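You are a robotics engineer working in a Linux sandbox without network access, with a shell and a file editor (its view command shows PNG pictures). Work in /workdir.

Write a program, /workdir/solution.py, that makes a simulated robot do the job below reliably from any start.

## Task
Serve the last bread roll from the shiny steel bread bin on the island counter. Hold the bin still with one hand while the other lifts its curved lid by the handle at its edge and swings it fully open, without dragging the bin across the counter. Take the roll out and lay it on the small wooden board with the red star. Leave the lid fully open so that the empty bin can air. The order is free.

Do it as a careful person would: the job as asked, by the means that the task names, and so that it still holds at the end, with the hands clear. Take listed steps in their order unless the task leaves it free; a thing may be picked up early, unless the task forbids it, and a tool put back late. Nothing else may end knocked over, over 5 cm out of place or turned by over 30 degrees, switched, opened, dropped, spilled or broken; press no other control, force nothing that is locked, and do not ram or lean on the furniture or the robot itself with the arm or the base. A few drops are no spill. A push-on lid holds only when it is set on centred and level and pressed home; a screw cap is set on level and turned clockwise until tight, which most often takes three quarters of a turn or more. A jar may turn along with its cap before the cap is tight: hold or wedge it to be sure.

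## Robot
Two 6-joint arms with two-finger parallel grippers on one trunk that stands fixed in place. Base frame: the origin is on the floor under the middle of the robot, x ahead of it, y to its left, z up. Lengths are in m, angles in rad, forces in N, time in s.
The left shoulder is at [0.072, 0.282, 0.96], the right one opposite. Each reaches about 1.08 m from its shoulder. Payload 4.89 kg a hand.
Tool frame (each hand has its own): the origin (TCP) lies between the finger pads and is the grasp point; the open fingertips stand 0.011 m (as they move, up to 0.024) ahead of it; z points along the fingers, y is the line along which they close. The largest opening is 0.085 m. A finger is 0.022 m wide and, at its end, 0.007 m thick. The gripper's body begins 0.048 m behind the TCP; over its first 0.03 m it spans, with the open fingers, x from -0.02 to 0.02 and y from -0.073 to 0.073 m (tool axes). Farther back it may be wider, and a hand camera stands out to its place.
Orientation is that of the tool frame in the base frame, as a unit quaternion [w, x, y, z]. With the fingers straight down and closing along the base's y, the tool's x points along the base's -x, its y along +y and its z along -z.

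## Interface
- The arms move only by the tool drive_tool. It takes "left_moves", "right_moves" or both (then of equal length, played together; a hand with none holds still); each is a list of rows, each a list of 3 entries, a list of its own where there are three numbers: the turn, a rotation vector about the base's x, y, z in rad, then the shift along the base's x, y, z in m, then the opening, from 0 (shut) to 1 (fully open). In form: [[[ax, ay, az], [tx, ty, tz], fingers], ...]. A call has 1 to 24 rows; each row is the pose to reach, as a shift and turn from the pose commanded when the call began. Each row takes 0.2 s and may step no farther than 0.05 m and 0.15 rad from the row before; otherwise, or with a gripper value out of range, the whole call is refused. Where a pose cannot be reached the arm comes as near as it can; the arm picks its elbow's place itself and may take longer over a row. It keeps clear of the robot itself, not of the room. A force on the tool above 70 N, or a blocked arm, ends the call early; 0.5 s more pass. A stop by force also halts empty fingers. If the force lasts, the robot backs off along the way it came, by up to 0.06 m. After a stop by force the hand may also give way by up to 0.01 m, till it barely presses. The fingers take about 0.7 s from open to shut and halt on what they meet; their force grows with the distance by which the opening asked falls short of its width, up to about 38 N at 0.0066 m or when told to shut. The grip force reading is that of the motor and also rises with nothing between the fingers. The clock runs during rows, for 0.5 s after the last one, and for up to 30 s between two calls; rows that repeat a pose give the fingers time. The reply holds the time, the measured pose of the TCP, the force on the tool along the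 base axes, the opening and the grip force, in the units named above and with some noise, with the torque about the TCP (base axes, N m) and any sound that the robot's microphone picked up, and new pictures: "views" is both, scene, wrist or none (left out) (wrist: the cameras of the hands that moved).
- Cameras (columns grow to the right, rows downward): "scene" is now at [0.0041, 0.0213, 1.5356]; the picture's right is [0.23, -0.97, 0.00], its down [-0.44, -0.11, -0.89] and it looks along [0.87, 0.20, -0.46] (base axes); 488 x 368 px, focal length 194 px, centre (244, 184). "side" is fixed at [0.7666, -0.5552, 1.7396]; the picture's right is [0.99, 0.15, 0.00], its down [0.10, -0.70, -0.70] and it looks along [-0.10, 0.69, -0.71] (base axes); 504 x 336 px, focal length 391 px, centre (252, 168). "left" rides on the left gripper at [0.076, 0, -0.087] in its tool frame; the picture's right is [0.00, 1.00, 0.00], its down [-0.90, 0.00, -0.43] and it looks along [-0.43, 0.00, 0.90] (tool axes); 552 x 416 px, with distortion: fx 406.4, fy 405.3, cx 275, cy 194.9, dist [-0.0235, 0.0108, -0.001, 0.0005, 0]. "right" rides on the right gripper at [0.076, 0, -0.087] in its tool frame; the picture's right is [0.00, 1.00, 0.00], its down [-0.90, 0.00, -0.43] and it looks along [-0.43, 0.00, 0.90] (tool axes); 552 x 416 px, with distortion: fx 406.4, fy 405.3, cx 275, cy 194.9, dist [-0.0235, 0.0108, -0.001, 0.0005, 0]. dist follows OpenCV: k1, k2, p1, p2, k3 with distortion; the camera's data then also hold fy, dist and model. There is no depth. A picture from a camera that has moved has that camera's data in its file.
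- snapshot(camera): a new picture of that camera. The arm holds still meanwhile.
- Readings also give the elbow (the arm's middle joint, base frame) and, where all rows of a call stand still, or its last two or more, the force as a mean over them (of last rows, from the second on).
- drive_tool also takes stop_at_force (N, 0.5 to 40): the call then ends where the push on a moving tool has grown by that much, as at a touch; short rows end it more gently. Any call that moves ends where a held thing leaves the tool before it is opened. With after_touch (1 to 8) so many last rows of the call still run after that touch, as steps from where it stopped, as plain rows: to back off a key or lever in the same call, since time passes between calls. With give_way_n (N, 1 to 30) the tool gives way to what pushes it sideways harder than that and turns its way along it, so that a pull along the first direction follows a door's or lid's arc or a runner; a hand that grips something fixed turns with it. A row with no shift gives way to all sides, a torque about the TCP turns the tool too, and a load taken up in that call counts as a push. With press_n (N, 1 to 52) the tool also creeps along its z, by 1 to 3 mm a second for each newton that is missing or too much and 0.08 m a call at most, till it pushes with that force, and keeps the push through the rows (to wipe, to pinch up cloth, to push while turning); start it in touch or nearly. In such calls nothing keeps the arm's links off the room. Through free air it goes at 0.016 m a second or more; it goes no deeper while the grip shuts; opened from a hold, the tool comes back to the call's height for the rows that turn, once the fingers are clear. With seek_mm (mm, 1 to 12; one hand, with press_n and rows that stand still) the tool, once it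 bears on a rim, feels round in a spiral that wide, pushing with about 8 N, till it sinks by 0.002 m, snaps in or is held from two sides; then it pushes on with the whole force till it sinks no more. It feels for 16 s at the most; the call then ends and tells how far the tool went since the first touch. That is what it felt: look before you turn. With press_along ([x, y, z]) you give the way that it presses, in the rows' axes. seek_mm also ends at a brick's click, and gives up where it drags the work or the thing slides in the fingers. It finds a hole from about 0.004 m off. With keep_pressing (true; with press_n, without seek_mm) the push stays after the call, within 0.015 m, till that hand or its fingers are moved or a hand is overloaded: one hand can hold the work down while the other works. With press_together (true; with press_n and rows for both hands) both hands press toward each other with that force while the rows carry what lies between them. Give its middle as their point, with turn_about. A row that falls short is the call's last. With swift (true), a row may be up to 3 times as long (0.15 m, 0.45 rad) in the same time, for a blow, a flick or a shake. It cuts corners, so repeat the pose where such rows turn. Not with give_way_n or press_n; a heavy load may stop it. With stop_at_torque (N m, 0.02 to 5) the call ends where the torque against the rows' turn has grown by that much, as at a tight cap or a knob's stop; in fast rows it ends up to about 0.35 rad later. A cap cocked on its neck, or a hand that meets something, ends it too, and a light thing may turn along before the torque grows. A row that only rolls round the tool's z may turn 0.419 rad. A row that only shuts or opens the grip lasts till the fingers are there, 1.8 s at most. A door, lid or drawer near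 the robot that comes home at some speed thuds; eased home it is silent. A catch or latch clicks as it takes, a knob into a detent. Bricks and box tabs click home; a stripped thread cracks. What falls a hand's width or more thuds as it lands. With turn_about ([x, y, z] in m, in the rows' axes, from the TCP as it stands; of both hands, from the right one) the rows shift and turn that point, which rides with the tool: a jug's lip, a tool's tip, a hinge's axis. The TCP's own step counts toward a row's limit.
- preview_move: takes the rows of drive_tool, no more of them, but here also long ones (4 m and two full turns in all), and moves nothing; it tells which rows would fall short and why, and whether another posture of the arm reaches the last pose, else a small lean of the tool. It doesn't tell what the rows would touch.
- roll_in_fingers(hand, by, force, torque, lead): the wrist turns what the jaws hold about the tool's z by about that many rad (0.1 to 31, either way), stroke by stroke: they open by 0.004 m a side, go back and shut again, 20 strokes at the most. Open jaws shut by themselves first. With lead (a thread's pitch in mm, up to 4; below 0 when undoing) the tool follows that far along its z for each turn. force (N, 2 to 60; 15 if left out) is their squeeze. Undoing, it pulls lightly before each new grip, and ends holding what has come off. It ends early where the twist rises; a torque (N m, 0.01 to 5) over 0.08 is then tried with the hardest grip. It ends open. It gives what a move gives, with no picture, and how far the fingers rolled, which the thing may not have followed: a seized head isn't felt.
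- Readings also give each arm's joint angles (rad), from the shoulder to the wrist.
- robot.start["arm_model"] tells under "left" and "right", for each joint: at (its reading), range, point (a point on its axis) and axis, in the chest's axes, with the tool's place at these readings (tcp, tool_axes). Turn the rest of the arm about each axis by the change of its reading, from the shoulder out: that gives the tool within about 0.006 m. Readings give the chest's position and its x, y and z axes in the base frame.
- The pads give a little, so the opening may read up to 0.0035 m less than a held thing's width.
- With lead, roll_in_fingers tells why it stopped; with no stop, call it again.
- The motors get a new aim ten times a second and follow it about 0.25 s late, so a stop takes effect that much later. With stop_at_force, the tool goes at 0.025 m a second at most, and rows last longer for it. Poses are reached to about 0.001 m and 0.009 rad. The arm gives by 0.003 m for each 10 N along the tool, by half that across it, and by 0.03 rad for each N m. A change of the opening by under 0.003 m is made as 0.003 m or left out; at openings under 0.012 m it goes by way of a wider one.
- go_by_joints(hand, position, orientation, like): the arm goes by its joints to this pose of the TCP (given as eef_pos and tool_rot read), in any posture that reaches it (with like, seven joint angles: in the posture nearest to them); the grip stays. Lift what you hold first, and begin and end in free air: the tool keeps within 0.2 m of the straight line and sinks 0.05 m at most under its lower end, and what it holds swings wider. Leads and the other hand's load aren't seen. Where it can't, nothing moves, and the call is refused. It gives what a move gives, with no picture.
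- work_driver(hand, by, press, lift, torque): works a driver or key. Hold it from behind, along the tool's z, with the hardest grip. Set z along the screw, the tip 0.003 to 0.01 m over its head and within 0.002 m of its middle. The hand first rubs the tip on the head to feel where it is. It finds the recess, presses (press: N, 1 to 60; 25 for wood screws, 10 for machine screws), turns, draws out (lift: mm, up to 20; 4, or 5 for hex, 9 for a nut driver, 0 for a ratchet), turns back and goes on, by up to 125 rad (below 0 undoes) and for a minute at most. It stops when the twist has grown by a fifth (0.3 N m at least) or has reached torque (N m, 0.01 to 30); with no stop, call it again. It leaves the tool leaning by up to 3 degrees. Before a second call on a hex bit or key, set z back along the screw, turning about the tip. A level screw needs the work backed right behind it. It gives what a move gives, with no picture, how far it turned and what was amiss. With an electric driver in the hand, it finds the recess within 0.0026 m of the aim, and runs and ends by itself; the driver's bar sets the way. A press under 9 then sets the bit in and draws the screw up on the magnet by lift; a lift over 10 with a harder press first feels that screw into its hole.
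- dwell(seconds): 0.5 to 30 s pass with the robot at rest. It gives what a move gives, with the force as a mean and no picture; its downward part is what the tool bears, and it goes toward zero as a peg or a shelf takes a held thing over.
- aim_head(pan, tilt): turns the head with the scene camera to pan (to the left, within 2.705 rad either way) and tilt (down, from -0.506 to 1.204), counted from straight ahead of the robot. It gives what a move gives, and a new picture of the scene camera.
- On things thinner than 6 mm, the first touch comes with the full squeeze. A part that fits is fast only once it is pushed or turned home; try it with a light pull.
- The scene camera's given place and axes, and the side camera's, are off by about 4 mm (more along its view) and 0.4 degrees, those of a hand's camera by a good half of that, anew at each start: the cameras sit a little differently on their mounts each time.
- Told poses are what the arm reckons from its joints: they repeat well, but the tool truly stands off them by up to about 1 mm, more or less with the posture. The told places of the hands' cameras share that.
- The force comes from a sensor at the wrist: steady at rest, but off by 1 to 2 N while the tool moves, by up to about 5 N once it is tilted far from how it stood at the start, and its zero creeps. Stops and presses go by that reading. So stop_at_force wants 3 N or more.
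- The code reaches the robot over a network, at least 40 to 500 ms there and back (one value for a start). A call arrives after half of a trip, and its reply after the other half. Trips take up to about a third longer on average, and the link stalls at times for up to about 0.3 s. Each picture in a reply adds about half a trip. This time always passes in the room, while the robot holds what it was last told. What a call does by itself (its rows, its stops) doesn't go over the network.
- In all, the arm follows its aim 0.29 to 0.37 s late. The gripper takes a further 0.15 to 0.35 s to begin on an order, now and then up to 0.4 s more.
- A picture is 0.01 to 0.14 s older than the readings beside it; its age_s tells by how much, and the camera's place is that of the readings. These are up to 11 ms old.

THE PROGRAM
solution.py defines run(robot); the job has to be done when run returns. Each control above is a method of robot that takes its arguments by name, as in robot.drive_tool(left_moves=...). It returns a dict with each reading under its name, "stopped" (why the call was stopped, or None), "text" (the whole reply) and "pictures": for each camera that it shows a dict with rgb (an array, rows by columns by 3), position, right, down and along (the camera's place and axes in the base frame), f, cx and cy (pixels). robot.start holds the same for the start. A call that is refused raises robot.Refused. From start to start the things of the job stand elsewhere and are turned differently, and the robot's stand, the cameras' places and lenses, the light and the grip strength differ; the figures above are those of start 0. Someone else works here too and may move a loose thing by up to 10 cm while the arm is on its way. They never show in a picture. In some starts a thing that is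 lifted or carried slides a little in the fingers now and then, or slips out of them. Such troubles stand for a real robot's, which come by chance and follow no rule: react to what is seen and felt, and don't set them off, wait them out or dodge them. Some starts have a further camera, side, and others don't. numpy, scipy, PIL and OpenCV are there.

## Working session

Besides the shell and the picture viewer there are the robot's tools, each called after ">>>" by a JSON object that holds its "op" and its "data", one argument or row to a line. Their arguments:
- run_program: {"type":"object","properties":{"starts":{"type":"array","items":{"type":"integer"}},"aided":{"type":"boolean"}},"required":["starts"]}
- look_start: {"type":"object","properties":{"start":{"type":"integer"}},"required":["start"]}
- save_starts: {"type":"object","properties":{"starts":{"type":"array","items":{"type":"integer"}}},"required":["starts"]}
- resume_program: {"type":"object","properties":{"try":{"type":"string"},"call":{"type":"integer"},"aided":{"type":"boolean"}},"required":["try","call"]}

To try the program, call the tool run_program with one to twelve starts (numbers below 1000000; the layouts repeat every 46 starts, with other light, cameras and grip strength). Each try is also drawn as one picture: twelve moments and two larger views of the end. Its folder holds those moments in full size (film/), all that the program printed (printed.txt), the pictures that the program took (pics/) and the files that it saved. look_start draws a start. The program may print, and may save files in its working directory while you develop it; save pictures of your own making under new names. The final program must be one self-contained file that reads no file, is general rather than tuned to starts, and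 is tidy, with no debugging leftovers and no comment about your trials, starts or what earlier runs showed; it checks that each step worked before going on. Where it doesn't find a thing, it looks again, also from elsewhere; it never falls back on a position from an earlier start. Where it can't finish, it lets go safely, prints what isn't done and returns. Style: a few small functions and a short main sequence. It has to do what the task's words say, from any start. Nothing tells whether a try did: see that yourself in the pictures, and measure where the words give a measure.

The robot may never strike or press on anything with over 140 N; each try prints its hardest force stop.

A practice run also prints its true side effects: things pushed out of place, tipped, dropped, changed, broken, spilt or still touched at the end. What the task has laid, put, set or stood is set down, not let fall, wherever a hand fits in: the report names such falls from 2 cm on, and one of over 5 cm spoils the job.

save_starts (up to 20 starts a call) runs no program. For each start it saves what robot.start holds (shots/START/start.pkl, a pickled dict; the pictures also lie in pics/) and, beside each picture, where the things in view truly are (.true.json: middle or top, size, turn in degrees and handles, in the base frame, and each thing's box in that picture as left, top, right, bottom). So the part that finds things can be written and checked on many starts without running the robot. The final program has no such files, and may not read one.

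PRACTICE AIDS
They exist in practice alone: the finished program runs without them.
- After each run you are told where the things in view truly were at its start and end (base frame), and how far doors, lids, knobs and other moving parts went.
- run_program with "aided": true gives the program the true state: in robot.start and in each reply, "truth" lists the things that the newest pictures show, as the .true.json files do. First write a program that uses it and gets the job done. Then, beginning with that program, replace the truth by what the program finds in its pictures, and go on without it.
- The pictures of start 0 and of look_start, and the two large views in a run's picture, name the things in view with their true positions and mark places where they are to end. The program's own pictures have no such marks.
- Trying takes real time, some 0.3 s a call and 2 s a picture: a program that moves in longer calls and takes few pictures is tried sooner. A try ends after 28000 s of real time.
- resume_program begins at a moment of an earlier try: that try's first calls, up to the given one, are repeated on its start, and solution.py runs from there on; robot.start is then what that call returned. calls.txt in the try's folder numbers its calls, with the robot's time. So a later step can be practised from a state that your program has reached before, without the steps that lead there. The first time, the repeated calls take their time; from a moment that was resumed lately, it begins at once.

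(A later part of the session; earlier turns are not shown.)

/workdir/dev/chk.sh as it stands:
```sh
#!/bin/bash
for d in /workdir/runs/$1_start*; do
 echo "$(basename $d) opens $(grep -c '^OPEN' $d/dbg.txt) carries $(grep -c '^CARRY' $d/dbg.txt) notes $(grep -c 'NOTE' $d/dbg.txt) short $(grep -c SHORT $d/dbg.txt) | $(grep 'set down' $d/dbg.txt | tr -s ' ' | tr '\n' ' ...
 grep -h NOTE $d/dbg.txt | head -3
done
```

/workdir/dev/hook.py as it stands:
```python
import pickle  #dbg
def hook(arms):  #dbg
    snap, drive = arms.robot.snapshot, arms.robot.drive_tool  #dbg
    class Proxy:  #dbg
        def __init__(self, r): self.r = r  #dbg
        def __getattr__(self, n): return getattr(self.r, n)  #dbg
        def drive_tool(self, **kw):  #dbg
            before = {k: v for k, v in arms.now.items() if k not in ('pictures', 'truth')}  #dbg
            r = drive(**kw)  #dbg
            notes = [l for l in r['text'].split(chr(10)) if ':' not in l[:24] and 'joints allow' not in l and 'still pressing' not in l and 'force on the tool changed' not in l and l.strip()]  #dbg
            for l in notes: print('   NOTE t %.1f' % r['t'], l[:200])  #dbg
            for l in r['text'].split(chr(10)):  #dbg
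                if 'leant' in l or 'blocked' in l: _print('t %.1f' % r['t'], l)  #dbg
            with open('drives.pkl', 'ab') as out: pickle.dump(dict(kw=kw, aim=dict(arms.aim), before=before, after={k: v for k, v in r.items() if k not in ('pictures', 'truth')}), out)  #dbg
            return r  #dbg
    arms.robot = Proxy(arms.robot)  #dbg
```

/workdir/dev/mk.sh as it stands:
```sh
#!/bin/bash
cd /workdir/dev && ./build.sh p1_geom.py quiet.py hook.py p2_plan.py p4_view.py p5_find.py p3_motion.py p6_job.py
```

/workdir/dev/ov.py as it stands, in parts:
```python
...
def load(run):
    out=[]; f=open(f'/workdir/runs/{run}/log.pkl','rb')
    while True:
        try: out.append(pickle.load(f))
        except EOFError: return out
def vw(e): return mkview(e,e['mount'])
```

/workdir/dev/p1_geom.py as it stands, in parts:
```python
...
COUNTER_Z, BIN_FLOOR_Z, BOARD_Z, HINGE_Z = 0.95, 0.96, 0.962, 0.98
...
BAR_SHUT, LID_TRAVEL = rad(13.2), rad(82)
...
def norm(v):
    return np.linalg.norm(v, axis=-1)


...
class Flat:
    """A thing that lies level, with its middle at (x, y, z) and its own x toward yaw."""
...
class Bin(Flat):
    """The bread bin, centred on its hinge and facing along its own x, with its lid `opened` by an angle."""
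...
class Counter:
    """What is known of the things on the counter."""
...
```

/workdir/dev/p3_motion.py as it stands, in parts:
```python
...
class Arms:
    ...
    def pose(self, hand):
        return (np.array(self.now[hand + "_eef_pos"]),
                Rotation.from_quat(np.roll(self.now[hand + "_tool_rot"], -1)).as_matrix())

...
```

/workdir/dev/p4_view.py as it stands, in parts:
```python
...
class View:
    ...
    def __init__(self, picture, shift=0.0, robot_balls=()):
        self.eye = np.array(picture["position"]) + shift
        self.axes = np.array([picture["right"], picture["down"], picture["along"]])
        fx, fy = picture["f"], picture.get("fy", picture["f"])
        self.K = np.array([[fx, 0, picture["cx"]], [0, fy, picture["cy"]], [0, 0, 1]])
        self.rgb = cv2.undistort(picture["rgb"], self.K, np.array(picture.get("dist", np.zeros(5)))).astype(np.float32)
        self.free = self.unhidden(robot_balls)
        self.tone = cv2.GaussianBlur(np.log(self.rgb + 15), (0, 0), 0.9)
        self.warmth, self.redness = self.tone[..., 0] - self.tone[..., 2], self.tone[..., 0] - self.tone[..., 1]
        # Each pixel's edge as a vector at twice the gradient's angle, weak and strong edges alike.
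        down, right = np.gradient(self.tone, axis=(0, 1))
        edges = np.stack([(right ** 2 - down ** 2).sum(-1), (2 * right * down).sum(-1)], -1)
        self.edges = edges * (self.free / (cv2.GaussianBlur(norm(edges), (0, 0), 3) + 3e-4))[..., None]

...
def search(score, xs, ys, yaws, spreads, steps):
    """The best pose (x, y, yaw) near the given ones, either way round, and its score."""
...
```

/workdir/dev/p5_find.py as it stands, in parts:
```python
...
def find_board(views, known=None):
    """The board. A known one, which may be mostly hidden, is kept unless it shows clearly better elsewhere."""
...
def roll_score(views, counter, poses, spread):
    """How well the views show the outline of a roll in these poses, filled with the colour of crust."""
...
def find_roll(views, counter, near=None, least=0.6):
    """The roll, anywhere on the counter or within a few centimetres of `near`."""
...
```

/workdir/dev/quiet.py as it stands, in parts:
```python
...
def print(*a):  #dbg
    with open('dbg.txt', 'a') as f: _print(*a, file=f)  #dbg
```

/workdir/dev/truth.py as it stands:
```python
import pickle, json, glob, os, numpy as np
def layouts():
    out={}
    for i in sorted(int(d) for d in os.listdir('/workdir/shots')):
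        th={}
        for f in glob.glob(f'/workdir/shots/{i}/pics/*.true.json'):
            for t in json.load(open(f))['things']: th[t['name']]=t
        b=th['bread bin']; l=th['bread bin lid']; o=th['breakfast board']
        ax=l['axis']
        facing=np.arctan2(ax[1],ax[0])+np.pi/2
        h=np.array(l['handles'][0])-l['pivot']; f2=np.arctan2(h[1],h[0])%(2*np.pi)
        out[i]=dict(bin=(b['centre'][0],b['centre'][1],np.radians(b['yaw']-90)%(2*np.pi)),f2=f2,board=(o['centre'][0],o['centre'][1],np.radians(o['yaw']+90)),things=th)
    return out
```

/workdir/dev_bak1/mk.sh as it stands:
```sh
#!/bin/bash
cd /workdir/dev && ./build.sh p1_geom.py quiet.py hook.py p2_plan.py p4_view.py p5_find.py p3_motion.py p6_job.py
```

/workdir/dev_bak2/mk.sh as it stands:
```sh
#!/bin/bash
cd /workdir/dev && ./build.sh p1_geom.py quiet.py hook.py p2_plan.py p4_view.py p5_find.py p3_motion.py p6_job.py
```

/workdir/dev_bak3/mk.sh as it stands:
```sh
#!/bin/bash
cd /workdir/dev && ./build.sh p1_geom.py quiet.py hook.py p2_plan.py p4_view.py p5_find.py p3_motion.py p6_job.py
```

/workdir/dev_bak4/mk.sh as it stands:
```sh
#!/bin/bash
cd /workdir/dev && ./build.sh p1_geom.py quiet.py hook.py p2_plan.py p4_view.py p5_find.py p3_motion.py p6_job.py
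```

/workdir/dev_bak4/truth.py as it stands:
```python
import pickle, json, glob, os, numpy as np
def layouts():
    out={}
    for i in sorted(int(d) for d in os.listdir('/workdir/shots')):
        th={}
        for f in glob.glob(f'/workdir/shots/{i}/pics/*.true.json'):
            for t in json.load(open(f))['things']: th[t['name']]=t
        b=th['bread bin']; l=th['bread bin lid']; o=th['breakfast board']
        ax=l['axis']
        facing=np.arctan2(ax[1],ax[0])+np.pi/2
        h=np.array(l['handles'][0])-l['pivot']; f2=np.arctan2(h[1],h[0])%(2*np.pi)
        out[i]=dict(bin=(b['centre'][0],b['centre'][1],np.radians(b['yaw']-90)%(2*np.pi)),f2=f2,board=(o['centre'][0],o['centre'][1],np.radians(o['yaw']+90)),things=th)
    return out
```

```bash
cd /workdir/dev && python3 - <<'EOF'
def sub(f,a,b):
    s=open(f).read(); assert s.count(a)==1,(f,a,s.count(a)); open(f,'w').write(s.replace(a,b))
sub('p4_view.py','''        self.warmth, self.redness = self.tone[..., 0] - self.tone[..., 2], self.tone[..., 0] - self.tone[..., 1]
''','''        # Red over blue and red over green, less any cold cast of the camera, which would hide wood and crust.
        warmth, redness = self.tone[..., 0] - self.tone[..., 2], self.tone[..., 0] - self.tone[..., 1]
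        self.warmth = warmth + max(0.1 - np.median(warmth), 0)
        self.redness = redness + max(0.03 - np.median(redness), 0)
''')
EOF
cat > c2.py <<'EOF'
import sys, glob, os, re, copy
import p5_find, p4_view
from ov import *
from truth import layouts
p5_find.print=p4_view.print=lambda *a:None
LAY=layouts(); part=int(sys.argv[1])
runs=[os.path.basename(os.path.dirname(f)) for f in sorted(glob.glob('../runs/02[2-7]*/log.pkl'))][part::2][:12]
def old(v):
    v=copy.copy(v); v.warmth,v.redness=v.tone[...,0]-v.tone[...,2],v.tone[...,0]-v.tone[...,1]; return v
for run in runs:
    i=int(re.search(r'start(\d+)',run).group(1))%46; L=load(run)
    c=Counter(); c.bin=Bin(*LAY[i]['bin'],LID_TRAVEL); c.board=Flat(*LAY[i]['board'],BOARD_Z)
    looks=[e for e in L if e['tag']=='locate_roll']; sv=[e for e in L if e['tag']=='survey'][:2]; line=run
    for gain in ((1,1,1),(0.85,1.03,1.12)):
        def view(e):
            e=dict(e); e['pic']=dict(e['pic'],rgb=np.clip(e['pic']['rgb']*np.array(gain),0,255).astype(np.uint8)); return vw(e)
        line+=' ||'
        for e in (looks[0],looks[-1]):
            v=view(e); res=[]
            for w in (old(v),v):
                r=find_roll([w],c,least=-1); res.append((r,roll_score([w],c,r.pose[None],0.0012)[0]))
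            if gain[0]==1: e['ref']=res[0][0].centre
            line+=' roll %.2f>%.2f (%.0f>%.0f)'%(res[0][1],res[1][1],*[1000*norm(r.centre-e['ref']) for r,_ in res])
        vs=[view(e) for e in sv]; res=[find_board([f(v) for v in vs]) for f in (old,lambda v:v)]
        line+=' board '+'>'.join('%.0f'%(1000*norm(b.centre-c.board.centre)) if b else 'none' for b in res)
    print(line,flush=True)
EOF
export OMP_NUM_THREADS=1 OPENBLAS_NUM_THREADS=1; (timeout 560 python3 c2.py 0 > a.txt & timeout 560 python3 c2.py 1 > b.txt; wait); cat a.txt b.txt
```

```text
027_start1021 || roll 0.97>0.97 (0>0) roll 0.98>0.98 (0>0) board 5>5 || roll 0.97>0.97 (0>0) roll 0.56>0.98 (0>0) board 3>4
027_start1116 || roll 0.98>0.98 (0>0) roll 0.94>0.94 (0>0) board 2>2 || roll 0.77>0.98 (0>0) roll 0.86>0.94 (0>0) board 2>2
027_start1210 || roll 0.95>0.95 (0>0) roll 0.98>0.98 (0>0) board 5>5 || roll 0.94>0.95 (0>0) roll 0.65>0.98 (1>0) board none>3
027_start1306 || roll 0.95>0.95 (0>0) roll 0.98>0.98 (0>0) board 4>4 || roll 0.93>0.95 (0>0) roll 0.98>0.98 (0>0) board 3>4
027_start1400 || roll 0.95>0.95 (0>0) roll 0.95>0.95 (0>0) board 3>3 || roll 0.94>0.95 (0>0) roll 0.79>0.95 (0>0) board 4>3
027_start1496 || roll 0.98>0.98 (0>0) roll 0.98>0.98 (0>0) board 4>4 || roll 0.96>0.98 (0>0) roll 0.40>0.98 (70>0) board 4>4
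027_start1068 || roll 0.98>0.98 (0>0) roll 0.89>0.89 (0>0) board 4>4 || roll 0.19>0.89 (3>1) roll 0.84>0.89 (0>0) board 3>4
027_start1163 || roll 0.97>0.97 (0>0) roll 0.99>0.99 (0>0) board 4>4 || roll 0.15>0.87 (3>0) roll 0.75>0.99 (0>0) board 2>4
027_start1258 || roll 0.98>0.98 (0>0) roll 0.97>0.97 (0>0) board 0>0 || roll 0.98>0.98 (0>0) roll 0.61>0.97 (1>0) board 1>1
027_start1353 || roll 0.97>0.97 (0>0) roll 0.89>0.89 (0>0) board 5>4 || roll 0.92>0.97 (0>0) roll 0.10>0.89 (70>0) board none>4
027_start1447 || roll 0.99>0.99 (0>0) roll 0.99>0.99 (0>0) board 2>2 || roll 0.77>0.99 (0>0) roll 0.76>0.99 (0>0) board 4>2
027_start970 || roll 0.97>0.97 (0>0) roll 0.89>0.89 (0>0) board 2>2 || roll 0.77>0.97 (1>0) roll 0.57>0.89 (1>0) board 1>2
```

```bash
cd /workdir/dev && ./mk.sh && rm -rf /workdir/dev_bak4 && cp -r /workdir/dev /workdir/dev_bak4
```

```text
1076 ../solution.py
```

>>> {"op": "run_program", "data": {
  "starts": [2308,2318,2320,2321,2323,2324,2325,2326,2327,2328,2329,2331]
}}

```text
start 2308: the program ran to its end; ended at 175 s after 88 calls; force stops 0; side effects: none; picture: runs/045_start2308/film.png
truly, at the start (base frame, m): bread bin middle [0.908, 0.232, 1.029], turned -109.0 degrees; bread bin lid middle [0.837, 0.257, 1.06], turned to -0.0 degrees (shut 0.0, open 82.0); breakfast board middle [0.86, -0.046, 0.956], turned 80.0 degrees
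truly, at the end (base frame, m): bread bin middle [0.908, 0.232, 1.029], turned -109.0 degrees; bread bin lid middle [0.973, 0.209, 1.065], turned to 82.0 degrees (shut 0.0, open 82.0); bread roll middle [0.861, -0.046, 0.982]; breakfast board middle [0.86, -0.046, 0.956], turned 80.0 degrees; apple middle [0.793, -0.33, 0.988], turned 90.0 degrees
truly, parts that move: bread bin lid turns from 0 (shut) to 82 (open) degrees: -0 at the start, -0 to 82 on the way, 82 at the end; tin cupboard top drawer slides from 0 (shut) to 225 (open) mm: 0 at the start, 0 to 0 on the way, 0 at the end

start 2318: the program ran to its end; ended at 189 s after 90 calls; force stops 0; side effects: none; picture: runs/045_start2318/film.png
truly, at the start (base frame, m): bread bin middle [0.849, 0.204, 1.029], turned -162.0 degrees; bread bin lid middle [0.826, 0.275, 1.06], turned to -0.0 degrees (shut 0.0, open 82.0); breakfast board middle [0.857, -0.1, 0.956], turned -80.0 degrees
truly, at the end (base frame, m): bread bin middle [0.849, 0.204, 1.029], turned -162.0 degrees; bread bin lid middle [0.87, 0.138, 1.065], turned to 82.0 degrees (shut 0.0, open 82.0); bread roll middle [0.825, -0.099, 0.982]; breakfast board middle [0.857, -0.1, 0.956], turned -80.0 degrees
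truly, parts that move: bread bin lid turns from 0 (shut) to 82 (open) degrees: -0 at the start, -0 to 82 on the way, 82 at the end; tin cupboard top drawer slides from 0 (shut) to 225 (open) mm: 0 at the start, 0 to 0 on the way, 0 at the end; salad cupboard top drawer slides from 0 (shut) to 225 (open) mm: 0 at the start, 0 to 0 on the way, 0 at the end

start 2320: the program ran to its end; ended at 200 s after 89 calls; force stops 0; side effects: none; picture: runs/045_start2320/film.png
truly, at the start (base frame, m): bread bin middle [0.848, 0.247, 1.029], turned -110.0 degrees; bread bin lid middle [0.777, 0.272, 1.06], turned to -0.0 degrees (shut 0.0, open 82.0); breakfast board middle [0.859, -0.108, 0.956], turned -109.0 degrees
truly, at the end (base frame, m): bread bin middle [0.848, 0.247, 1.029], turned -110.0 degrees; bread bin lid middle [0.913, 0.224, 1.065], turned to 82.0 degrees (shut 0.0, open 82.0); bread roll middle [0.861, -0.104, 0.982]; breakfast board middle [0.859, -0.108, 0.956], turned -109.0 degrees
truly, parts that move: bread bin lid turns from 0 (shut) to 82 (open) degrees: -0 at the start, -0 to 82 on the way, 82 at the end; tin cupboard top drawer slides from 0 (shut) to 225 (open) mm: 0 at the start, 0 to 0 on the way, 0 at the end

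start 2321: the program ran to its end; ended at 183 s after 90 calls; force stops 0; side effects: none; picture: runs/045_start2321/film.png
truly, at the start (base frame, m): bread bin middle [0.842, 0.204, 1.029], turned -60.0 degrees; bread bin lid middle [0.777, 0.167, 1.06], turned to -0.0 degrees (shut 0.0, open 82.0); breakfast board middle [0.888, -0.151, 0.956], turned 95.0 degrees
truly, at the end (base frame, m): bread bin middle [0.842, 0.204, 1.029], turned -60.0 degrees; bread bin lid middle [0.902, 0.238, 1.065], turned to 82.0 degrees (shut 0.0, open 82.0); bread roll middle [0.89, -0.149, 0.982]; breakfast board middle [0.888, -0.151, 0.956], turned 95.0 degrees
truly, parts that move: bread bin lid turns from 0 (shut) to 82 (open) degrees: -0 at the start, -0 to 82 on the way, 82 at the end; tin cupboard top drawer slides from 0 (shut) to 225 (open) mm: 0 at the start, 0 to 0 on the way, 0 at the end; salad cupboard top drawer slides from 0 (shut) to 225 (open) mm: 0 at the start, 0 to 0 on the way, 0 at the end

start 2323: the program ran to its end; ended at 184 s after 84 calls; force stops 0; side effects: none; picture: runs/045_start2323/film.png
truly, at the start (base frame, m): bread bin middle [0.96, 0.15, 1.029], turned -90.0 degrees; bread bin lid middle [0.885, 0.15, 1.06], turned to -0.0 degrees (shut 0.0, open 82.0); breakfast board middle [0.814, -0.132, 0.956], turned -65.0 degrees
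truly, at the end (base frame, m): bread bin middle [0.96, 0.15, 1.029], turned -90.0 degrees; bread bin lid middle [1.029, 0.15, 1.065], turned to 82.0 degrees (shut 0.0, open 82.0); bread roll middle [0.815, -0.135, 0.982]; breakfast board middle [0.814, -0.132, 0.956], turned -65.0 degrees
truly, parts that move: bread bin lid turns from 0 (shut) to 82 (open) degrees: -0 at the start, -0 to 82 on the way, 82 at the end; tin cupboard top drawer slides from 0 (shut) to 225 (open) mm: 0 at the start, 0 to 0 on the way, 0 at the end; salad cupboard top drawer slides from 0 (shut) to 225 (open) mm: 0 at the start, 0 to 0 on the way, 0 at the end

start 2324: the program ran to its end; ended at 171 s after 90 calls; force stops 0; side effects: none; picture: runs/045_start2324/film.png
truly, at the start (base frame, m): bread bin middle [0.811, 0.149, 1.029], turned -113.0 degrees; bread bin lid middle [0.742, 0.178, 1.06], turned to -0.0 degrees (shut 0.0, open 82.0); breakfast board middle [0.695, -0.159, 0.956], turned 0.0 degrees
truly, at the end (base frame, m): bread bin middle [0.811, 0.149, 1.029], turned -113.0 degrees; bread bin lid middle [0.875, 0.123, 1.065], turned to 82.0 degrees (shut 0.0, open 82.0); bread roll middle [0.701, -0.156, 0.982]; breakfast board middle [0.695, -0.159, 0.956], turned 0.0 degrees
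truly, parts that move: bread bin lid turns from 0 (shut) to 82 (open) degrees: -0 at the start, -0 to 82 on the way, 82 at the end; tin cupboard top drawer slides from 0 (shut) to 225 (open) mm: 0 at the start, 0 to 0 on the way, 0 at the end

start 2325: the program ran to its end; ended at 282 s after 127 calls; force stops 0; side effects: none; picture: runs/045_start2325/film.png
truly, at the start (base frame, m): bread bin middle [0.86, 0.173, 1.029], turned -157.0 degrees; bread bin lid middle [0.831, 0.242, 1.06], turned to -0.0 degrees (shut 0.0, open 82.0); breakfast board middle [0.924, -0.126, 0.956], turned 177.0 degrees
truly, at the end (base frame, m): bread bin middle [0.86, 0.173, 1.029], turned -157.0 degrees; bread bin lid middle [0.887, 0.11, 1.065], turned to 82.0 degrees (shut 0.0, open 82.0); bread roll middle [0.918, -0.125, 0.982]; breakfast board middle [0.924, -0.126, 0.956], turned 177.0 degrees
truly, parts that move: bread bin lid turns from 0 (shut) to 82 (open) degrees: -0 at the start, -0 to 82 on the way, 82 at the end; tin cupboard top drawer slides from 0 (shut) to 225 (open) mm: 0 at the start, 0 to 0 on the way, 0 at the end

start 2326: the program ran to its end; ended at 239 s after 130 calls; force stops 0; side effects: none; picture: runs/045_start2326/film.png
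truly, at the start (base frame, m): bread bin middle [0.833, 0.221, 1.029], turned -168.0 degrees; bread bin lid middle [0.817, 0.295, 1.06], turned to -0.0 degrees (shut 0.0, open 82.0); breakfast board middle [0.916, -0.059, 0.956], turned -27.0 degrees
truly, at the end (base frame, m): bread bin middle [0.833, 0.221, 1.029], turned -168.0 degrees; bread bin lid middle [0.847, 0.154, 1.065], turned to 82.0 degrees (shut 0.0, open 82.0); bread roll middle [0.913, -0.057, 0.982]; breakfast board middle [0.916, -0.059, 0.956], turned -27.0 degrees; apple middle [0.793, -0.33, 0.988], turned 90.0 degrees
truly, parts that move: bread bin lid turns from 0 (shut) to 82 (open) degrees: -0 at the start, -0 to 82 on the way, 82 at the end; tin cupboard top drawer slides from 0 (shut) to 225 (open) mm: 0 at the start, 0 to 0 on the way, 0 at the end

start 2327: the program ran to its end; ended at 168 s after 91 calls; force stops 0; side effects: none; picture: runs/045_start2327/film.png
truly, at the start (base frame, m): bread bin middle [0.938, 0.196, 1.029], turned -168.0 degrees; bread bin lid middle [0.923, 0.27, 1.06], turned to -0.0 degrees (shut 0.0, open 82.0); breakfast board middle [0.871, -0.105, 0.956], turned 146.0 degrees
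truly, at the end (base frame, m): bread bin middle [0.938, 0.196, 1.029], turned -169.0 degrees; bread bin lid middle [0.952, 0.129, 1.065], turned to 82.0 degrees (shut 0.0, open 82.0); bread roll middle [0.872, -0.103, 0.982]; breakfast board middle [0.871, -0.105, 0.956], turned 146.0 degrees
truly, parts that move: bread bin lid turns from 0 (shut) to 82 (open) degrees: -0 at the start, -0 to 82 on the way, 82 at the end; tin cupboard top drawer slides from 0 (shut) to 225 (open) mm: 0 at the start, 0 to 0 on the way, 0 at the end

start 2328: the program ran to its end; ended at 208 s after 97 calls; force stops 0; side effects: none; picture: runs/045_start2328/film.png
truly, at the start (base frame, m): bread bin middle [0.832, 0.23, 1.029], turned -41.0 degrees; bread bin lid middle [0.783, 0.173, 1.06], turned to -0.0 degrees (shut 0.0, open 82.0); breakfast board middle [0.951, -0.101, 0.956], turned -105.0 degrees
truly, at the end (base frame, m): bread bin middle [0.832, 0.23, 1.029], turned -41.0 degrees; bread bin lid middle [0.877, 0.282, 1.065], turned to 82.0 degrees (shut 0.0, open 82.0); bread roll middle [0.952, -0.101, 0.982]; breakfast board middle [0.951, -0.101, 0.956], turned -105.0 degrees
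truly, parts that move: bread bin lid turns from 0 (shut) to 82 (open) degrees: -0 at the start, -0 to 82 on the way, 82 at the end; tin cupboard top drawer slides from 0 (shut) to 225 (open) mm: 0 at the start, 0 to 0 on the way, 0 at the end

start 2329: the program ran to its end; ended at 258 s after 126 calls; force stops 0; side effects: none; picture: runs/045_start2329/film.png
truly, at the start (base frame, m): bread bin middle [0.853, 0.22, 1.029], turned -143.0 degrees; bread bin lid middle [0.808, 0.28, 1.06], turned to -0.0 degrees (shut 0.0, open 82.0); breakfast board middle [0.948, -0.089, 0.956], turned -9.0 degrees
truly, at the end (base frame, m): bread bin middle [0.853, 0.22, 1.029], turned -143.0 degrees; bread bin lid middle [0.894, 0.165, 1.065], turned to 82.0 degrees (shut 0.0, open 82.0); bread roll middle [0.942, -0.085, 0.982]; breakfast board middle [0.948, -0.089, 0.956], turned -9.0 degrees
truly, parts that move: bread bin lid turns from 0 (shut) to 82 (open) degrees: -0 at the start, -0 to 82 on the way, 82 at the end; tin cupboard top drawer slides from 0 (shut) to 225 (open) mm: 0 at the start, 0 to 0 on the way, 0 at the end; salad cupboard top drawer slides from 0 (shut) to 225 (open) mm: 0 at the start, 0 to 0 on the way, 0 at the end

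start 2331: the program ran to its end; ended at 173 s after 91 calls; force stops 0; side effects: none; picture: runs/045_start2331/film.png
truly, at the start (base frame, m): bread bin middle [0.909, 0.149, 1.029], turned -159.0 degrees; bread bin lid middle [0.882, 0.219, 1.06], turned to -0.0 degrees (shut 0.0, open 82.0); breakfast board middle [0.848, -0.118, 0.956], turned 94.0 degrees
truly, at the end (base frame, m): bread bin middle [0.909, 0.149, 1.029], turned -159.0 degrees; bread bin lid middle [0.934, 0.085, 1.065], turned to 82.0 degrees (shut 0.0, open 82.0); bread roll middle [0.83, -0.113, 0.982]; breakfast board middle [0.848, -0.118, 0.956], turned 94.0 degrees
truly, parts that move: bread bin lid turns from 0 (shut) to 82 (open) degrees: -0 at the start, -0 to 82 on the way, 82 at the end; tin cupboard top drawer slides from 0 (shut) to 225 (open) mm: 0 at the start, 0 to 0 on the way, 0 at the end
```

>>> {"op": "run_program", "data": {
  "starts": [2332,2333,2334,2335,2336,2337,2339,2340,2341,2342,2344,2384]
}}

```text
start 2332: the program ran to its end; ended at 181 s after 89 calls; force stops 0; side effects: none; picture: runs/046_start2332/film.png
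truly, at the start (base frame, m): bread bin middle [0.911, 0.193, 1.029], turned -102.0 degrees; bread bin lid middle [0.838, 0.209, 1.06], turned to -0.0 degrees (shut 0.0, open 82.0); breakfast board middle [0.913, -0.094, 0.956], turned -105.0 degrees
truly, at the end (base frame, m): bread bin middle [0.911, 0.193, 1.029], turned -103.0 degrees; bread bin lid middle [0.978, 0.178, 1.065], turned to 82.0 degrees (shut 0.0, open 82.0); bread roll middle [0.897, -0.088, 0.982]; breakfast board middle [0.913, -0.094, 0.956], turned -105.0 degrees
truly, parts that move: bread bin lid turns from 0 (shut) to 82 (open) degrees: -0 at the start, -0 to 82 on the way, 82 at the end; tin cupboard top drawer slides from 0 (shut) to 225 (open) mm: 0 at the start, 0 to 0 on the way, 0 at the end

start 2333: the program ran to its end; ended at 199 s after 91 calls; force stops 0; side effects: none; picture: runs/046_start2333/film.png
truly, at the start (base frame, m): bread bin middle [0.84, 0.222, 1.029], turned -96.0 degrees; bread bin lid middle [0.765, 0.231, 1.06], turned to -0.0 degrees (shut 0.0, open 82.0); breakfast board middle [0.797, -0.088, 0.956], turned -55.0 degrees
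truly, at the end (base frame, m): bread bin middle [0.84, 0.222, 1.029], turned -96.0 degrees; bread bin lid middle [0.908, 0.214, 1.065], turned to 82.0 degrees (shut 0.0, open 82.0); bread roll middle [0.797, -0.083, 0.982]; breakfast board middle [0.797, -0.088, 0.956], turned -55.0 degrees
truly, parts that move: bread bin lid turns from 0 (shut) to 82 (open) degrees: -0 at the start, -0 to 82 on the way, 82 at the end; tin cupboard top drawer slides from 0 (shut) to 225 (open) mm: 0 at the start, 0 to 0 on the way, 0 at the end

start 2334: the program ran to its end; ended at 182 s after 89 calls; force stops 0; side effects: none; picture: runs/046_start2334/film.png
truly, at the start (base frame, m): bread bin middle [0.914, 0.219, 1.029], turned -109.0 degrees; bread bin lid middle [0.843, 0.244, 1.06], turned to -0.0 degrees (shut 0.0, open 82.0); breakfast board middle [0.851, -0.126, 0.956], turned -121.0 degrees
truly, at the end (base frame, m): bread bin middle [0.914, 0.219, 1.029], turned -109.0 degrees; bread bin lid middle [0.979, 0.197, 1.065], turned to 82.0 degrees (shut 0.0, open 82.0); bread roll middle [0.855, -0.123, 0.982]; breakfast board middle [0.851, -0.126, 0.956], turned -121.0 degrees
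truly, parts that move: bread bin lid turns from 0 (shut) to 82 (open) degrees: -0 at the start, -0 to 82 on the way, 82 at the end; tin cupboard top drawer slides from 0 (shut) to 225 (open) mm: 0 at the start, 0 to 0 on the way, 0 at the end; salad cupboard top drawer slides from 0 (shut) to 225 (open) mm: 0 at the start, 0 to 0 on the way, 0 at the end

start 2335: the program ran to its end; ended at 186 s after 91 calls; force stops 0; side effects: none; picture: runs/046_start2335/film.png
truly, at the start (base frame, m): bread bin middle [0.833, 0.146, 1.029], turned -83.0 degrees; bread bin lid middle [0.759, 0.137, 1.06], turned to -0.0 degrees (shut 0.0, open 82.0); breakfast board middle [0.806, -0.155, 0.956], turned -102.0 degrees
truly, at the end (base frame, m): bread bin middle [0.833, 0.146, 1.029], turned -83.0 degrees; bread bin lid middle [0.901, 0.155, 1.065], turned to 82.0 degrees (shut 0.0, open 82.0); bread roll middle [0.811, -0.154, 0.982]; breakfast board middle [0.806, -0.155, 0.956], turned -102.0 degrees
truly, parts that move: bread bin lid turns from 0 (shut) to 82 (open) degrees: -0 at the start, -0 to 82 on the way, 82 at the end; tin cupboard top drawer slides from 0 (shut) to 225 (open) mm: 0 at the start, 0 to 0 on the way, 0 at the end

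start 2336: the program ran to its end; ended at 165 s after 88 calls; force stops 0; side effects: none; picture: runs/046_start2336/film.png
truly, at the start (base frame, m): bread bin middle [0.91, 0.236, 1.029], turned -103.0 degrees; bread bin lid middle [0.837, 0.253, 1.06], turned to -0.0 degrees (shut 0.0, open 82.0); breakfast board middle [0.847, -0.076, 0.956], turned 79.0 degrees
truly, at the end (base frame, m): bread bin middle [0.91, 0.236, 1.029], turned -103.0 degrees; bread bin lid middle [0.977, 0.221, 1.065], turned to 82.0 degrees (shut 0.0, open 82.0); bread roll middle [0.85, -0.08, 0.982]; breakfast board middle [0.847, -0.076, 0.956], turned 79.0 degrees
truly, parts that move: bread bin lid turns from 0 (shut) to 82 (open) degrees: -0 at the start, -0 to 82 on the way, 82 at the end; tin cupboard top drawer slides from 0 (shut) to 225 (open) mm: 0 at the start, 0 to 0 on the way, 0 at the end; salad cupboard top drawer slides from 0 (shut) to 225 (open) mm: 0 at the start, 0 to 0 on the way, 0 at the end

start 2337: the program ran to its end; ended at 182 s after 86 calls; force stops 0; side effects: none; picture: runs/046_start2337/film.png
truly, at the start (base frame, m): bread bin middle [0.86, 0.2, 1.029], turned -90.0 degrees; bread bin lid middle [0.785, 0.2, 1.06], turned to -0.0 degrees (shut 0.0, open 82.0); breakfast board middle [0.705, -0.069, 0.956], turned -76.0 degrees
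truly, at the end (base frame, m): bread bin middle [0.86, 0.2, 1.029], turned -90.0 degrees; bread bin lid middle [0.929, 0.2, 1.065], turned to 82.0 degrees (shut 0.0, open 82.0); bread roll middle [0.706, -0.071, 0.982]; breakfast board middle [0.705, -0.069, 0.956], turned -76.0 degrees; apple middle [0.743, -0.33, 0.988], turned 90.0 degrees; apple middle [0.813, -0.289, 0.988], turned 140.0 degrees; fruit bowl middle [0.79, -0.33, 0.993], turned 90.0 degrees
truly, parts that move: bread bin lid turns from 0 (shut) to 82 (open) degrees: -0 at the start, -0 to 82 on the way, 82 at the end; tin cupboard top drawer slides from 0 (shut) to 225 (open) mm: 0 at the start, 0 to 0 on the way, 0 at the end

start 2339: the program ran to its end; ended at 209 s after 107 calls; force stops 0; side effects: none; picture: runs/046_start2339/film.png
truly, at the start (base frame, m): bread bin middle [0.96, 0.15, 1.029], turned -90.0 degrees; bread bin lid middle [0.885, 0.15, 1.06], turned to -0.0 degrees (shut 0.0, open 82.0); breakfast board middle [0.867, -0.092, 0.956], turned 88.0 degrees
truly, at the end (base frame, m): bread bin middle [0.96, 0.15, 1.029], turned -90.0 degrees; bread bin lid middle [1.029, 0.15, 1.065], turned to 82.0 degrees (shut 0.0, open 82.0); bread roll middle [0.849, -0.089, 0.982]; breakfast board middle [0.867, -0.092, 0.956], turned 88.0 degrees
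truly, parts that move: bread bin lid turns from 0 (shut) to 82 (open) degrees: -0 at the start, -0 to 82 on the way, 82 at the end; tin cupboard top drawer slides from 0 (shut) to 225 (open) mm: 0 at the start, 0 to 0 on the way, 0 at the end

start 2340: the program ran to its end; ended at 184 s after 90 calls; force stops 0; side effects: none; picture: runs/046_start2340/film.png
truly, at the start (base frame, m): bread bin middle [0.853, 0.18, 1.029], turned -81.0 degrees; bread bin lid middle [0.779, 0.169, 1.06], turned to -0.0 degrees (shut 0.0, open 82.0); breakfast board middle [0.844, -0.102, 0.956], turned 101.0 degrees
truly, at the end (base frame, m): bread bin middle [0.853, 0.18, 1.029], turned -81.0 degrees; bread bin lid middle [0.921, 0.191, 1.065], turned to 82.0 degrees (shut 0.0, open 82.0); bread roll middle [0.848, -0.099, 0.982]; breakfast board middle [0.844, -0.102, 0.956], turned 101.0 degrees
truly, parts that move: bread bin lid turns from 0 (shut) to 82 (open) degrees: -0 at the start, -0 to 82 on the way, 82 at the end; tin cupboard top drawer slides from 0 (shut) to 225 (open) mm: 0 at the start, 0 to 0 on the way, 0 at the end

start 2341: the program ran to its end; ended at 191 s after 88 calls; force stops 0; side effects: none; picture: runs/046_start2341/film.png
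truly, at the start (base frame, m): bread bin middle [0.875, 0.174, 1.029], turned -108.0 degrees; bread bin lid middle [0.803, 0.197, 1.06], turned to -0.0 degrees (shut 0.0, open 82.0); breakfast board middle [0.824, -0.193, 0.956], turned 95.0 degrees
truly, at the end (base frame, m): bread bin middle [0.875, 0.174, 1.029], turned -108.0 degrees; bread bin lid middle [0.941, 0.153, 1.065], turned to 82.0 degrees (shut 0.0, open 82.0); bread roll middle [0.805, -0.191, 0.982]; breakfast board middle [0.824, -0.193, 0.956], turned 95.0 degrees
truly, parts that move: bread bin lid turns from 0 (shut) to 82 (open) degrees: -0 at the start, -0 to 82 on the way, 82 at the end; tin cupboard top drawer slides from 0 (shut) to 225 (open) mm: 0 at the start, 0 to 0 on the way, 0 at the end; salad cupboard top drawer slides from 0 (shut) to 225 (open) mm: 0 at the start, 0 to 0 on the way, 0 at the end

start 2342: the program ran to its end; ended at 275 s after 137 calls; force stops 0; side effects: none; picture: runs/046_start2342/film.png
truly, at the start (base frame, m): bread bin middle [0.825, 0.216, 1.029], turned -162.0 degrees; bread bin lid middle [0.802, 0.288, 1.06], turned to -0.0 degrees (shut 0.0, open 82.0); breakfast board middle [0.98, -0.069, 0.956], turned -5.0 degrees
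truly, at the end (base frame, m): bread bin middle [0.825, 0.216, 1.029], turned -162.0 degrees; bread bin lid middle [0.846, 0.151, 1.065], turned to 82.0 degrees (shut 0.0, open 82.0); bread roll middle [0.886, 0.259, 0.981]; breakfast board middle [0.98, -0.069, 0.956], turned -5.0 degrees; apple middle [0.793, -0.33, 0.988], turned 90.0 degrees
truly, parts that move: bread bin lid turns from 0 (shut) to 82 (open) degrees: -0 at the start, -0 to 82 on the way, 82 at the end; tin cupboard top drawer slides from 0 (shut) to 225 (open) mm: 0 at the start, 0 to 0 on the way, 0 at the end

start 2344: the program ran to its end; ended at 172 s after 87 calls; force stops 0; side effects: none; picture: runs/046_start2344/film.png
truly, at the start (base frame, m): bread bin middle [0.91, 0.2, 1.029], turned -90.0 degrees; bread bin lid middle [0.835, 0.2, 1.06], turned to -0.0 degrees (shut 0.0, open 82.0); breakfast board middle [0.805, -0.092, 0.956], turned 84.0 degrees
truly, at the end (base frame, m): bread bin middle [0.91, 0.2, 1.029], turned -90.0 degrees; bread bin lid middle [0.979, 0.2, 1.065], turned to 82.0 degrees (shut 0.0, open 82.0); bread roll middle [0.806, -0.091, 0.982]; breakfast board middle [0.806, -0.093, 0.956], turned 84.0 degrees; apple middle [0.793, -0.33, 0.988], turned 90.0 degrees
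truly, parts that move: bread bin lid turns from 0 (shut) to 82 (open) degrees: -0 at the start, -0 to 82 on the way, 82 at the end; tin cupboard top drawer slides from 0 (shut) to 225 (open) mm: 0 at the start, 0 to 0 on the way, 0 at the end; salad cupboard top drawer slides from 0 (shut) to 225 (open) mm: 0 at the start, 0 to 0 on the way, 0 at the end

start 2384: the program ran to its end; ended at 236 s after 127 calls; force stops 0; side effects: none; picture: runs/046_start2384/film.png
truly, at the start (base frame, m): bread bin middle [0.825, 0.195, 1.029], turned -123.0 degrees; bread bin lid middle [0.762, 0.236, 1.06], turned to -0.0 degrees (shut 0.0, open 82.0); breakfast board middle [0.917, -0.119, 0.956], turned 2.0 degrees
truly, at the end (base frame, m): bread bin middle [0.825, 0.195, 1.029], turned -123.0 degrees; bread bin lid middle [0.883, 0.158, 1.065], turned to 82.0 degrees (shut 0.0, open 82.0); bread roll middle [0.916, -0.114, 0.982]; breakfast board middle [0.917, -0.119, 0.956], turned 2.0 degrees
truly, parts that move: bread bin lid turns from 0 (shut) to 82 (open) degrees: -0 at the start, -0 to 82 on the way, 82 at the end; tin cupboard top drawer slides from 0 (shut) to 225 (open) mm: 0 at the start, 0 to 0 on the way, 0 at the end
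```

```bash
cd /workdir && dev/chk.sh 045; dev/chk.sh 046; grep -c SURVEY runs/04[56]_*/dbg.txt | tr '\n' ' '
```

```text
045_start2308 opens 1 carries 1 notes 0 short 0 |  set down True [-0.0003 -0. -0.0018]  | Done: the roll lies on the board and the lid is fully open.
045_start2318 opens 1 carries 1 notes 0 short 0 |  set down True [-0.0001 -0.0002 -0.0049]  | Done: the roll lies on the board and the lid is fully open.
045_start2320 opens 1 carries 1 notes 0 short 0 |  set down True [ 0.0001 -0.0004 -0.0023]  | Done: the roll lies on the board and the lid is fully open.
045_start2321 opens 1 carries 1 notes 0 short 0 |  set down True [ 0. 0.0005 -0.0003]  | Done: the roll lies on the board and the lid is fully open.
045_start2323 opens 1 carries 1 notes 0 short 0 |  set down True [ 0.0004 0.0003 -0.0012]  | Done: the roll lies on the board and the lid is fully open.
045_start2324 opens 1 carries 1 notes 0 short 0 |  set down True [-0.0003 -0.0003 -0.0045]  | Done: the roll lies on the board and the lid is fully open.
045_start2325 opens 1 carries 2 notes 0 short 0 |  set down True [-0.0008 -0.0008 0.002 ]  set down True [ 0.0001 0. -0.0011]  | Done: the roll lies on the board and the lid is fully open.
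045_start2326 opens 1 carries 2 notes 0 short 0 |  set down True [ 0. -0.0007 -0.0019]  set down True [-0.0004 -0.0003 0.0008]  | Done: the roll lies on the board and the lid is fully open.
045_start2327 opens 1 carries 1 notes 0 short 0 |  set down True [-0.0003 -0.0001 -0.0023]  | Done: the roll lies on the board and the lid is fully open.
045_start2328 opens 1 carries 1 notes 0 short 0 |  set down True [-0.0003 -0.0003 -0.0046]  | Done: the roll lies on the board and the lid is fully open.
045_start2329 opens 1 carries 2 notes 0 short 0 |  set down True [ 0.0001 0.0001 -0.0011]  set down True [-0.0001 -0.0002 -0.0002]  | Done: the roll lies on the board and the lid is fully open.
045_start2331 opens 1 carries 1 notes 0 short 0 |  set down True [-0.0011 -0.0001 -0.0038]  | Done: the roll lies on the board and the lid is fully open.
046_start2332 opens 1 carries 1 notes 0 short 0 |  set down True [-0.0005 0.0005 -0.0045]  | Done: the roll lies on the board and the lid is fully open.
046_start2333 opens 1 carries 1 notes 0 short 0 |  set down True [-0.0003 -0.0009 -0.0038]  | Done: the roll lies on the board and the lid is fully open.
046_start2334 opens 1 carries 1 notes 0 short 0 |  set down True [-0.0001 0.0001 -0.0026]  | Done: the roll lies on the board and the lid is fully open.
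046_start2335 opens 1 carries 1 notes 0 short 0 |  set down True [ 0. 0.0003 -0.0006]  | Done: the roll lies on the board and the lid is fully open.
046_start2336 opens 1 carries 1 notes 0 short 0 |  set down True [ 0.0001 0.0005 -0.0038]  | Done: the roll lies on the board and the lid is fully open.
046_start2337 opens 1 carries 1 notes 0 short 0 |  set down True [ 0.0001 -0.0001 0.0007]  | Done: the roll lies on the board and the lid is fully open.
046_start2339 opens 3 carries 1 notes 0 short 0 |  set down True [-0.0004 -0.0007 -0.0021]  | Done: the roll lies on the board and the lid is fully open.
046_start2340 opens 1 carries 1 notes 0 short 0 |  set down True [-0.0002 -0.0007 -0.0017]  | Done: the roll lies on the board and the lid is fully open.
046_start2341 opens 1 carries 1 notes 0 short 0 |  set down True [ 0.0001 0.0002 -0.0017]  | Done: the roll lies on the board and the lid is fully open.
046_start2342 opens 5 carries 0 notes 0 short 0 |  | Could not open the lid and lay the roll on the board: the li
046_start2344 opens 1 carries 1 notes 0 short 0 |  set down True [-0.0001 0.0004 -0.0043]  | Done: the roll lies on the board and the lid is fully open.
046_start2384 opens 1 carries 2 notes 0 short 0 |  set down True [ 0. -0.0004 -0.0017]  set down True [0.0003 0.0007 0. ]  | Done: the roll lies on the board and the lid is fully open.
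runs/045_start2308/dbg.txt:4 runs/045_start2318/dbg.txt:4 runs/045_start2320/dbg.txt:4 runs/045_start2321/dbg.txt:4 runs/045_start2323/dbg.txt:4 runs/045_start2324/dbg.txt:4 runs/045_start2325/dbg.txt:5 runs/045_start2326/dbg.txt:5 runs/045_start2327/dbg.txt:4 runs/045_start2328/dbg.txt:4 runs/045_start2329/dbg.txt:5 runs/045_start2331/dbg.txt:4 runs/046_start2332/dbg.txt:4 runs/046_start2333/dbg.txt:4 runs/046_start2334/dbg.txt:4 runs/046_start2335/dbg.txt:4 runs/046_start2336/dbg.txt:4 runs/046_start2337/dbg.txt:4 runs/046_start2339/dbg.txt:6 runs/046_start2340/dbg.txt:4 runs/046_start2341/dbg.txt:4 runs/046_start2342/dbg.txt:6 runs/046_start2344/dbg.txt:4 runs/046_start2384/dbg.txt:5 
```

```bash
cd /workdir && for s in 2342 2339; do echo == $s; grep -vE "route|travel|bowl|board " runs/046_start$s/dbg.txt | cut -c1-150 | head -90; done; ls runs/046_start2342/pics/*.png | xargs -n1 basename | tr '\n' ' '; echo; ls runs/046_start2339/pics/*.png | xargs -n1 basename | tr '\n' ' '
```

```text
== 2342
   mount [-0.004   0.0002  0.0012] 1.91
   mount [ 0.0022  0.0013 -0.0028] 2.04
SURVEY
   lid 1 margin 21 edges alone 1
   fit_bin [0.824  0.215  1.8782] [0.94 0.83] opened 0.0
OPEN 0.28002297380397445 right [ 1.    1.57  0.    0.31  0.84 -1.  ] [ 0.    0.52 -0.26  1.  ]
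   refit [0.8245 0.2153 1.8782] [0.5  0.7  1.08 0.78] opened 0.0
   STOP right stopped in row 13 (right hand): the force on the tool changed by as much as was asked; the commanded
   touch right push -0.3 [ 0.0001 -0.0003  0.0073]
   STOP right stopped in row 4 (right hand): the force on the tool changed by as much as was asked; the commanded 
   touch right push -0.1 [-0.     -0.0004  0.0073]
   hold [-0.0003 -0.001  -0.0012] [ 0.8  3.1 32. ]
   swing 27.0 0.0081 [0.1, 1.6, -0.7]
   swing 54.1 0.0076 [2.3, 1.7, -1.5]
   swing 79.0 0.0076 [0.8, 1.8, -1.7]
   STOP left stopped in row 9 (left hand): the force on the tool changed by as much as was asked; the commanded p
   swing 81.5 0.0076 [-0.3, 1.3, 0.5]
   STOP left stopped in row 4 (left hand): the force on the tool changed by as much as was asked; the commanded p
   swing 81.4 0.0081 [-0.8, 1.4, 0.5]
SURVEY
   lid 68 margin 14 edges alone 68
   fit_bin [0.8242 0.2153 1.8782] [0.75 0.96] opened 68.0
OPEN 0.14294513489995445 right [ 1.    1.57  0.    0.31  0.84 -1.  ] [ 0.    0.   -0.26  1.  ]
   refit [0.8242 0.2153 1.8782] [0.6  0.22 0.82 1.03] opened 68.0
SURVEY
   lid 68 margin 14 edges alone 68
   fit_bin [0.8242 0.2147 1.8782] [0.71 0.96] opened 68.0
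OPEN 0.1429451348999512 right [ 1.    1.57  0.    0.31  0.84 -1.  ] [ 0.    0.   -0.26  1.  ]
   refit [0.8242 0.2147 1.8782] [0.57 0.25 0.76 1.04] opened 68.0
   STOP right stopped in row 13 (right hand): the force on the tool changed by as much as was asked; the commanded
   touch right push 0.1 [ 0.0008 -0.0003  0.0075]
   STOP right stopped in row 4 (right hand): the force on the tool changed by as much as was asked; the commanded 
   touch right push 0.0 [ 0.0008 -0.0003  0.0074]
   hold [ 0.0003 -0.0009 -0.0011] [ 3.   1.4 33.7]
SURVEY
   lid 68 margin 16 edges alone 68
   fit_bin [0.8242 0.2147 1.8782] [0.71 0.94] opened 68.0
OPEN 0.1429451348999512 right [ 1.    1.57  0.    0.31  0.84 -1.  ] [ 0.    0.   -0.26  1.  ]
   refit [0.8242 0.2147 1.8782] [0.58 0.23 0.77 1.01] opened 68.0
   STOP right stopped in row 12 (right hand): the force on the tool changed by as much as was asked; the commanded
   touch right push -0.1 [ 0.0001 -0.0007  0.0073]
   STOP right stopped in row 4 (right hand): the force on the tool changed by as much as was asked; the commanded 
   touch right push 0.6 [ 0.0008 -0.0004  0.0073]
   hold [ 0.0005 -0.0011 -0.001 ] [ 3.5  1.5 33.6]
SURVEY
   lid 68 margin 15 edges alone 68
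   fit_bin [0.8242 0.2147 1.8782] [0.73 0.99] opened 68.0
OPEN 0.1429451348999512 right [ 1.    1.57  0.    0.31  0.84 -1.  ] [ 0.    0.   -0.26  1.  ]
   refit [0.8242 0.2147 1.8782] [0.59 0.26 0.8  1.08] opened 68.0
   STOP right stopped in row 13 (right hand): the force on the tool changed by as much as was asked; the commanded
   touch right push -0.1 [ 0.0003 -0.0005  0.0072]
   STOP right stopped in row 5 (right hand): the force on the tool changed by as much as was asked; the commanded 
   touch right push 0.1 [ 0.0003 -0.0006  0.0072]
   hold [-0.0001 -0.0009 -0.0014] [ 0.9  3.2 33.4]
SURVEY
   lid 68 margin 15 edges alone 68
   fit_bin [0.8242 0.2153 1.8782] [0.73 0.92] opened 68.0
Could not open the lid and lay the roll on the board: the lid is not fully open
== 2339
   mount [ 0.      0.0025 -0.0005] 2.10
   mount [-0.0015  0.0015 -0.0003] 2.11
SURVEY
   lid 0 margin 65 edges alone 0
   fit_bin [0.9567 0.1443 3.1396] [0.63 0.9 ] opened 0.0
OPEN 0.4124921613627006 right [ 1.    1.57  0.    0.31 -0.84 -1.  ] [ 0.    0.26 -0.7  -1.  ]
   refit [0.9573 0.1443 3.1396] [0.29 0.57 0.72 0.93] opened 0.0
SURVEY
   lid 0 margin 76 edges alone 0
   fit_bin [0.9567 0.1443 3.1396] [0.66 0.95] opened 0.0
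OPEN 0.4124921613627006 right [ 1.    1.57  0.    0.31 -0.84 -1.  ] [ 0.    0.26 -0.7  -1.  ]
   refit [0.9567 0.1443 3.1396] [0.22 0.48 0.73 1.02] opened 0.0
SURVEY
   lid 0 margin 75 edges alone 0
   fit_bin [0.9567 0.1443 3.1396] [0.66 0.92] opened 0.0
OPEN 0.4124921613627006 right [ 1.    1.57  0.    0.31 -0.84 -1.  ] [ 0.    0.26 -0.7  -1.  ]
   refit [0.9567 0.1443 3.1396] [0.2  0.44 0.71 1.  ] opened 0.0
   STOP right stopped in row 17 (right hand): the force on the tool changed by as much as was asked; the commanded
   touch right push 0.3 [-0.0003 -0.      0.0047]
   STOP right stopped in row 4 (right hand): the force on the tool changed by as much as was asked; the commanded 
   touch right push 0.2 [-0.0003 -0.0001  0.0047]
   hold [-0.0012 -0.0004 -0.0042] [ 4.4  1.5 30.2]
   swing 26.9 0.008 [-2.8, -0.4, -3.1]
   swing 54.1 0.008 [-3.3, -0.5, -0.4]
   swing 78.8 0.008 [-2.3, 0.0, 1.0]
   STOP left stopped in row 12 (left hand): the force on the tool changed by as much as was asked; the commanded 
   swing 82.8 0.008 [-1.5, -0.4, -0.5]
SURVEY
   lid 82 margin 37 edges alone 2
   fit_bin [0.9567 0.1437 3.1396] [0.56 0.95] opened 82.0
LOCATE
   roll [0.9336 0.218  4.6324] 1.70 [0.83, 0.87]
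   look left 0.11
   roll [0.9346 0.2218 4.5684] 0.98 [0.98]
   carry left [0.64 0.01 0.1 ] z [ 0.43  0.38 -0.82] x [-0.61 -0.55 -0.57]
   carry right [119.76 107.01 101.32] z [ 0.69  0.57 -0.45] x [-0.42 -0.2  -0.89]
CARRY left 0.75
   roll [0.9346 0.2204 1.4428] 0.76 [0.76]
   shift [0.0008 0.001  0.0005]
   holds 0.0515 [1.2, 1.0, 1.1]
LAY [ 0.84  -0.094  0.99 ] 0.10
   holds 0.0515 [1.4, 0.9, 1.1]
   STOP left stopped in row 24 (left hand): the force on the tool changed by as much as was asked; the commanded 
   touch left push 1.2 [-0.0004 -0.0007  0.0229]
   set down True [-0.0004 -0.0007 -0.0021]
SURVEY
   lid 82 margin 36 edges alone 2
   fit_bin [0.9567 0.1437 3.1396] [0.56 0.95] opened 82.0
LOCATE
   roll [ 0.8442 -0.093   3.9968] 1.28 [0.28, 0.99]
   look right 0.02
   roll [ 0.8468 -0.093   3.9532] 0.98 [0.98]
SURVEY
   lid 82 margin 34 edges alone 2
   fit_bin [0.9567 0.1453 3.1436] [0.52 0.99] opened 82.0
000_left.png 000_right.png 000_scene.png 000_side.png 004_left.png 005_right.png 006_scene.png 007_side.png 011_right.png 012_left.png 056_left.png 057_right.png 058_scene.png 059_side.png 063_right.png 064_left.png 068_left.png 069_right.png 070_scene.png 071_side.png 075_right.png 076_left.png 100_left.png 101_right.png 102_scene.png 103_side.png 106_right.png 107_left.png 131_left.png 132_right.png 133_scene.png 134_side.png 137_right.png 138_left.png 161_left.png 162_right.png 163_scene.png 164_side.png 
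000_left.png 000_right.png 000_scene.png 000_side.png 004_left.png 005_right.png 006_scene.png 007_side.png 011_right.png 012_left.png 016_left.png 017_right.png 018_scene.png 019_side.png 023_right.png 024_left.png 028_left.png 029_right.png 030_scene.png 031_side.png 035_right.png 036_left.png 075_left.png 076_right.png 077_scene.png 078_side.png 080_left.png 085_left.png 104_left.png 105_right.png 106_scene.png 107_side.png 118_left.png 119_right.png 120_scene.png 121_side.png 123_right.png 125_left.png 126_right.png 127_scene.png 128_side.png 
```

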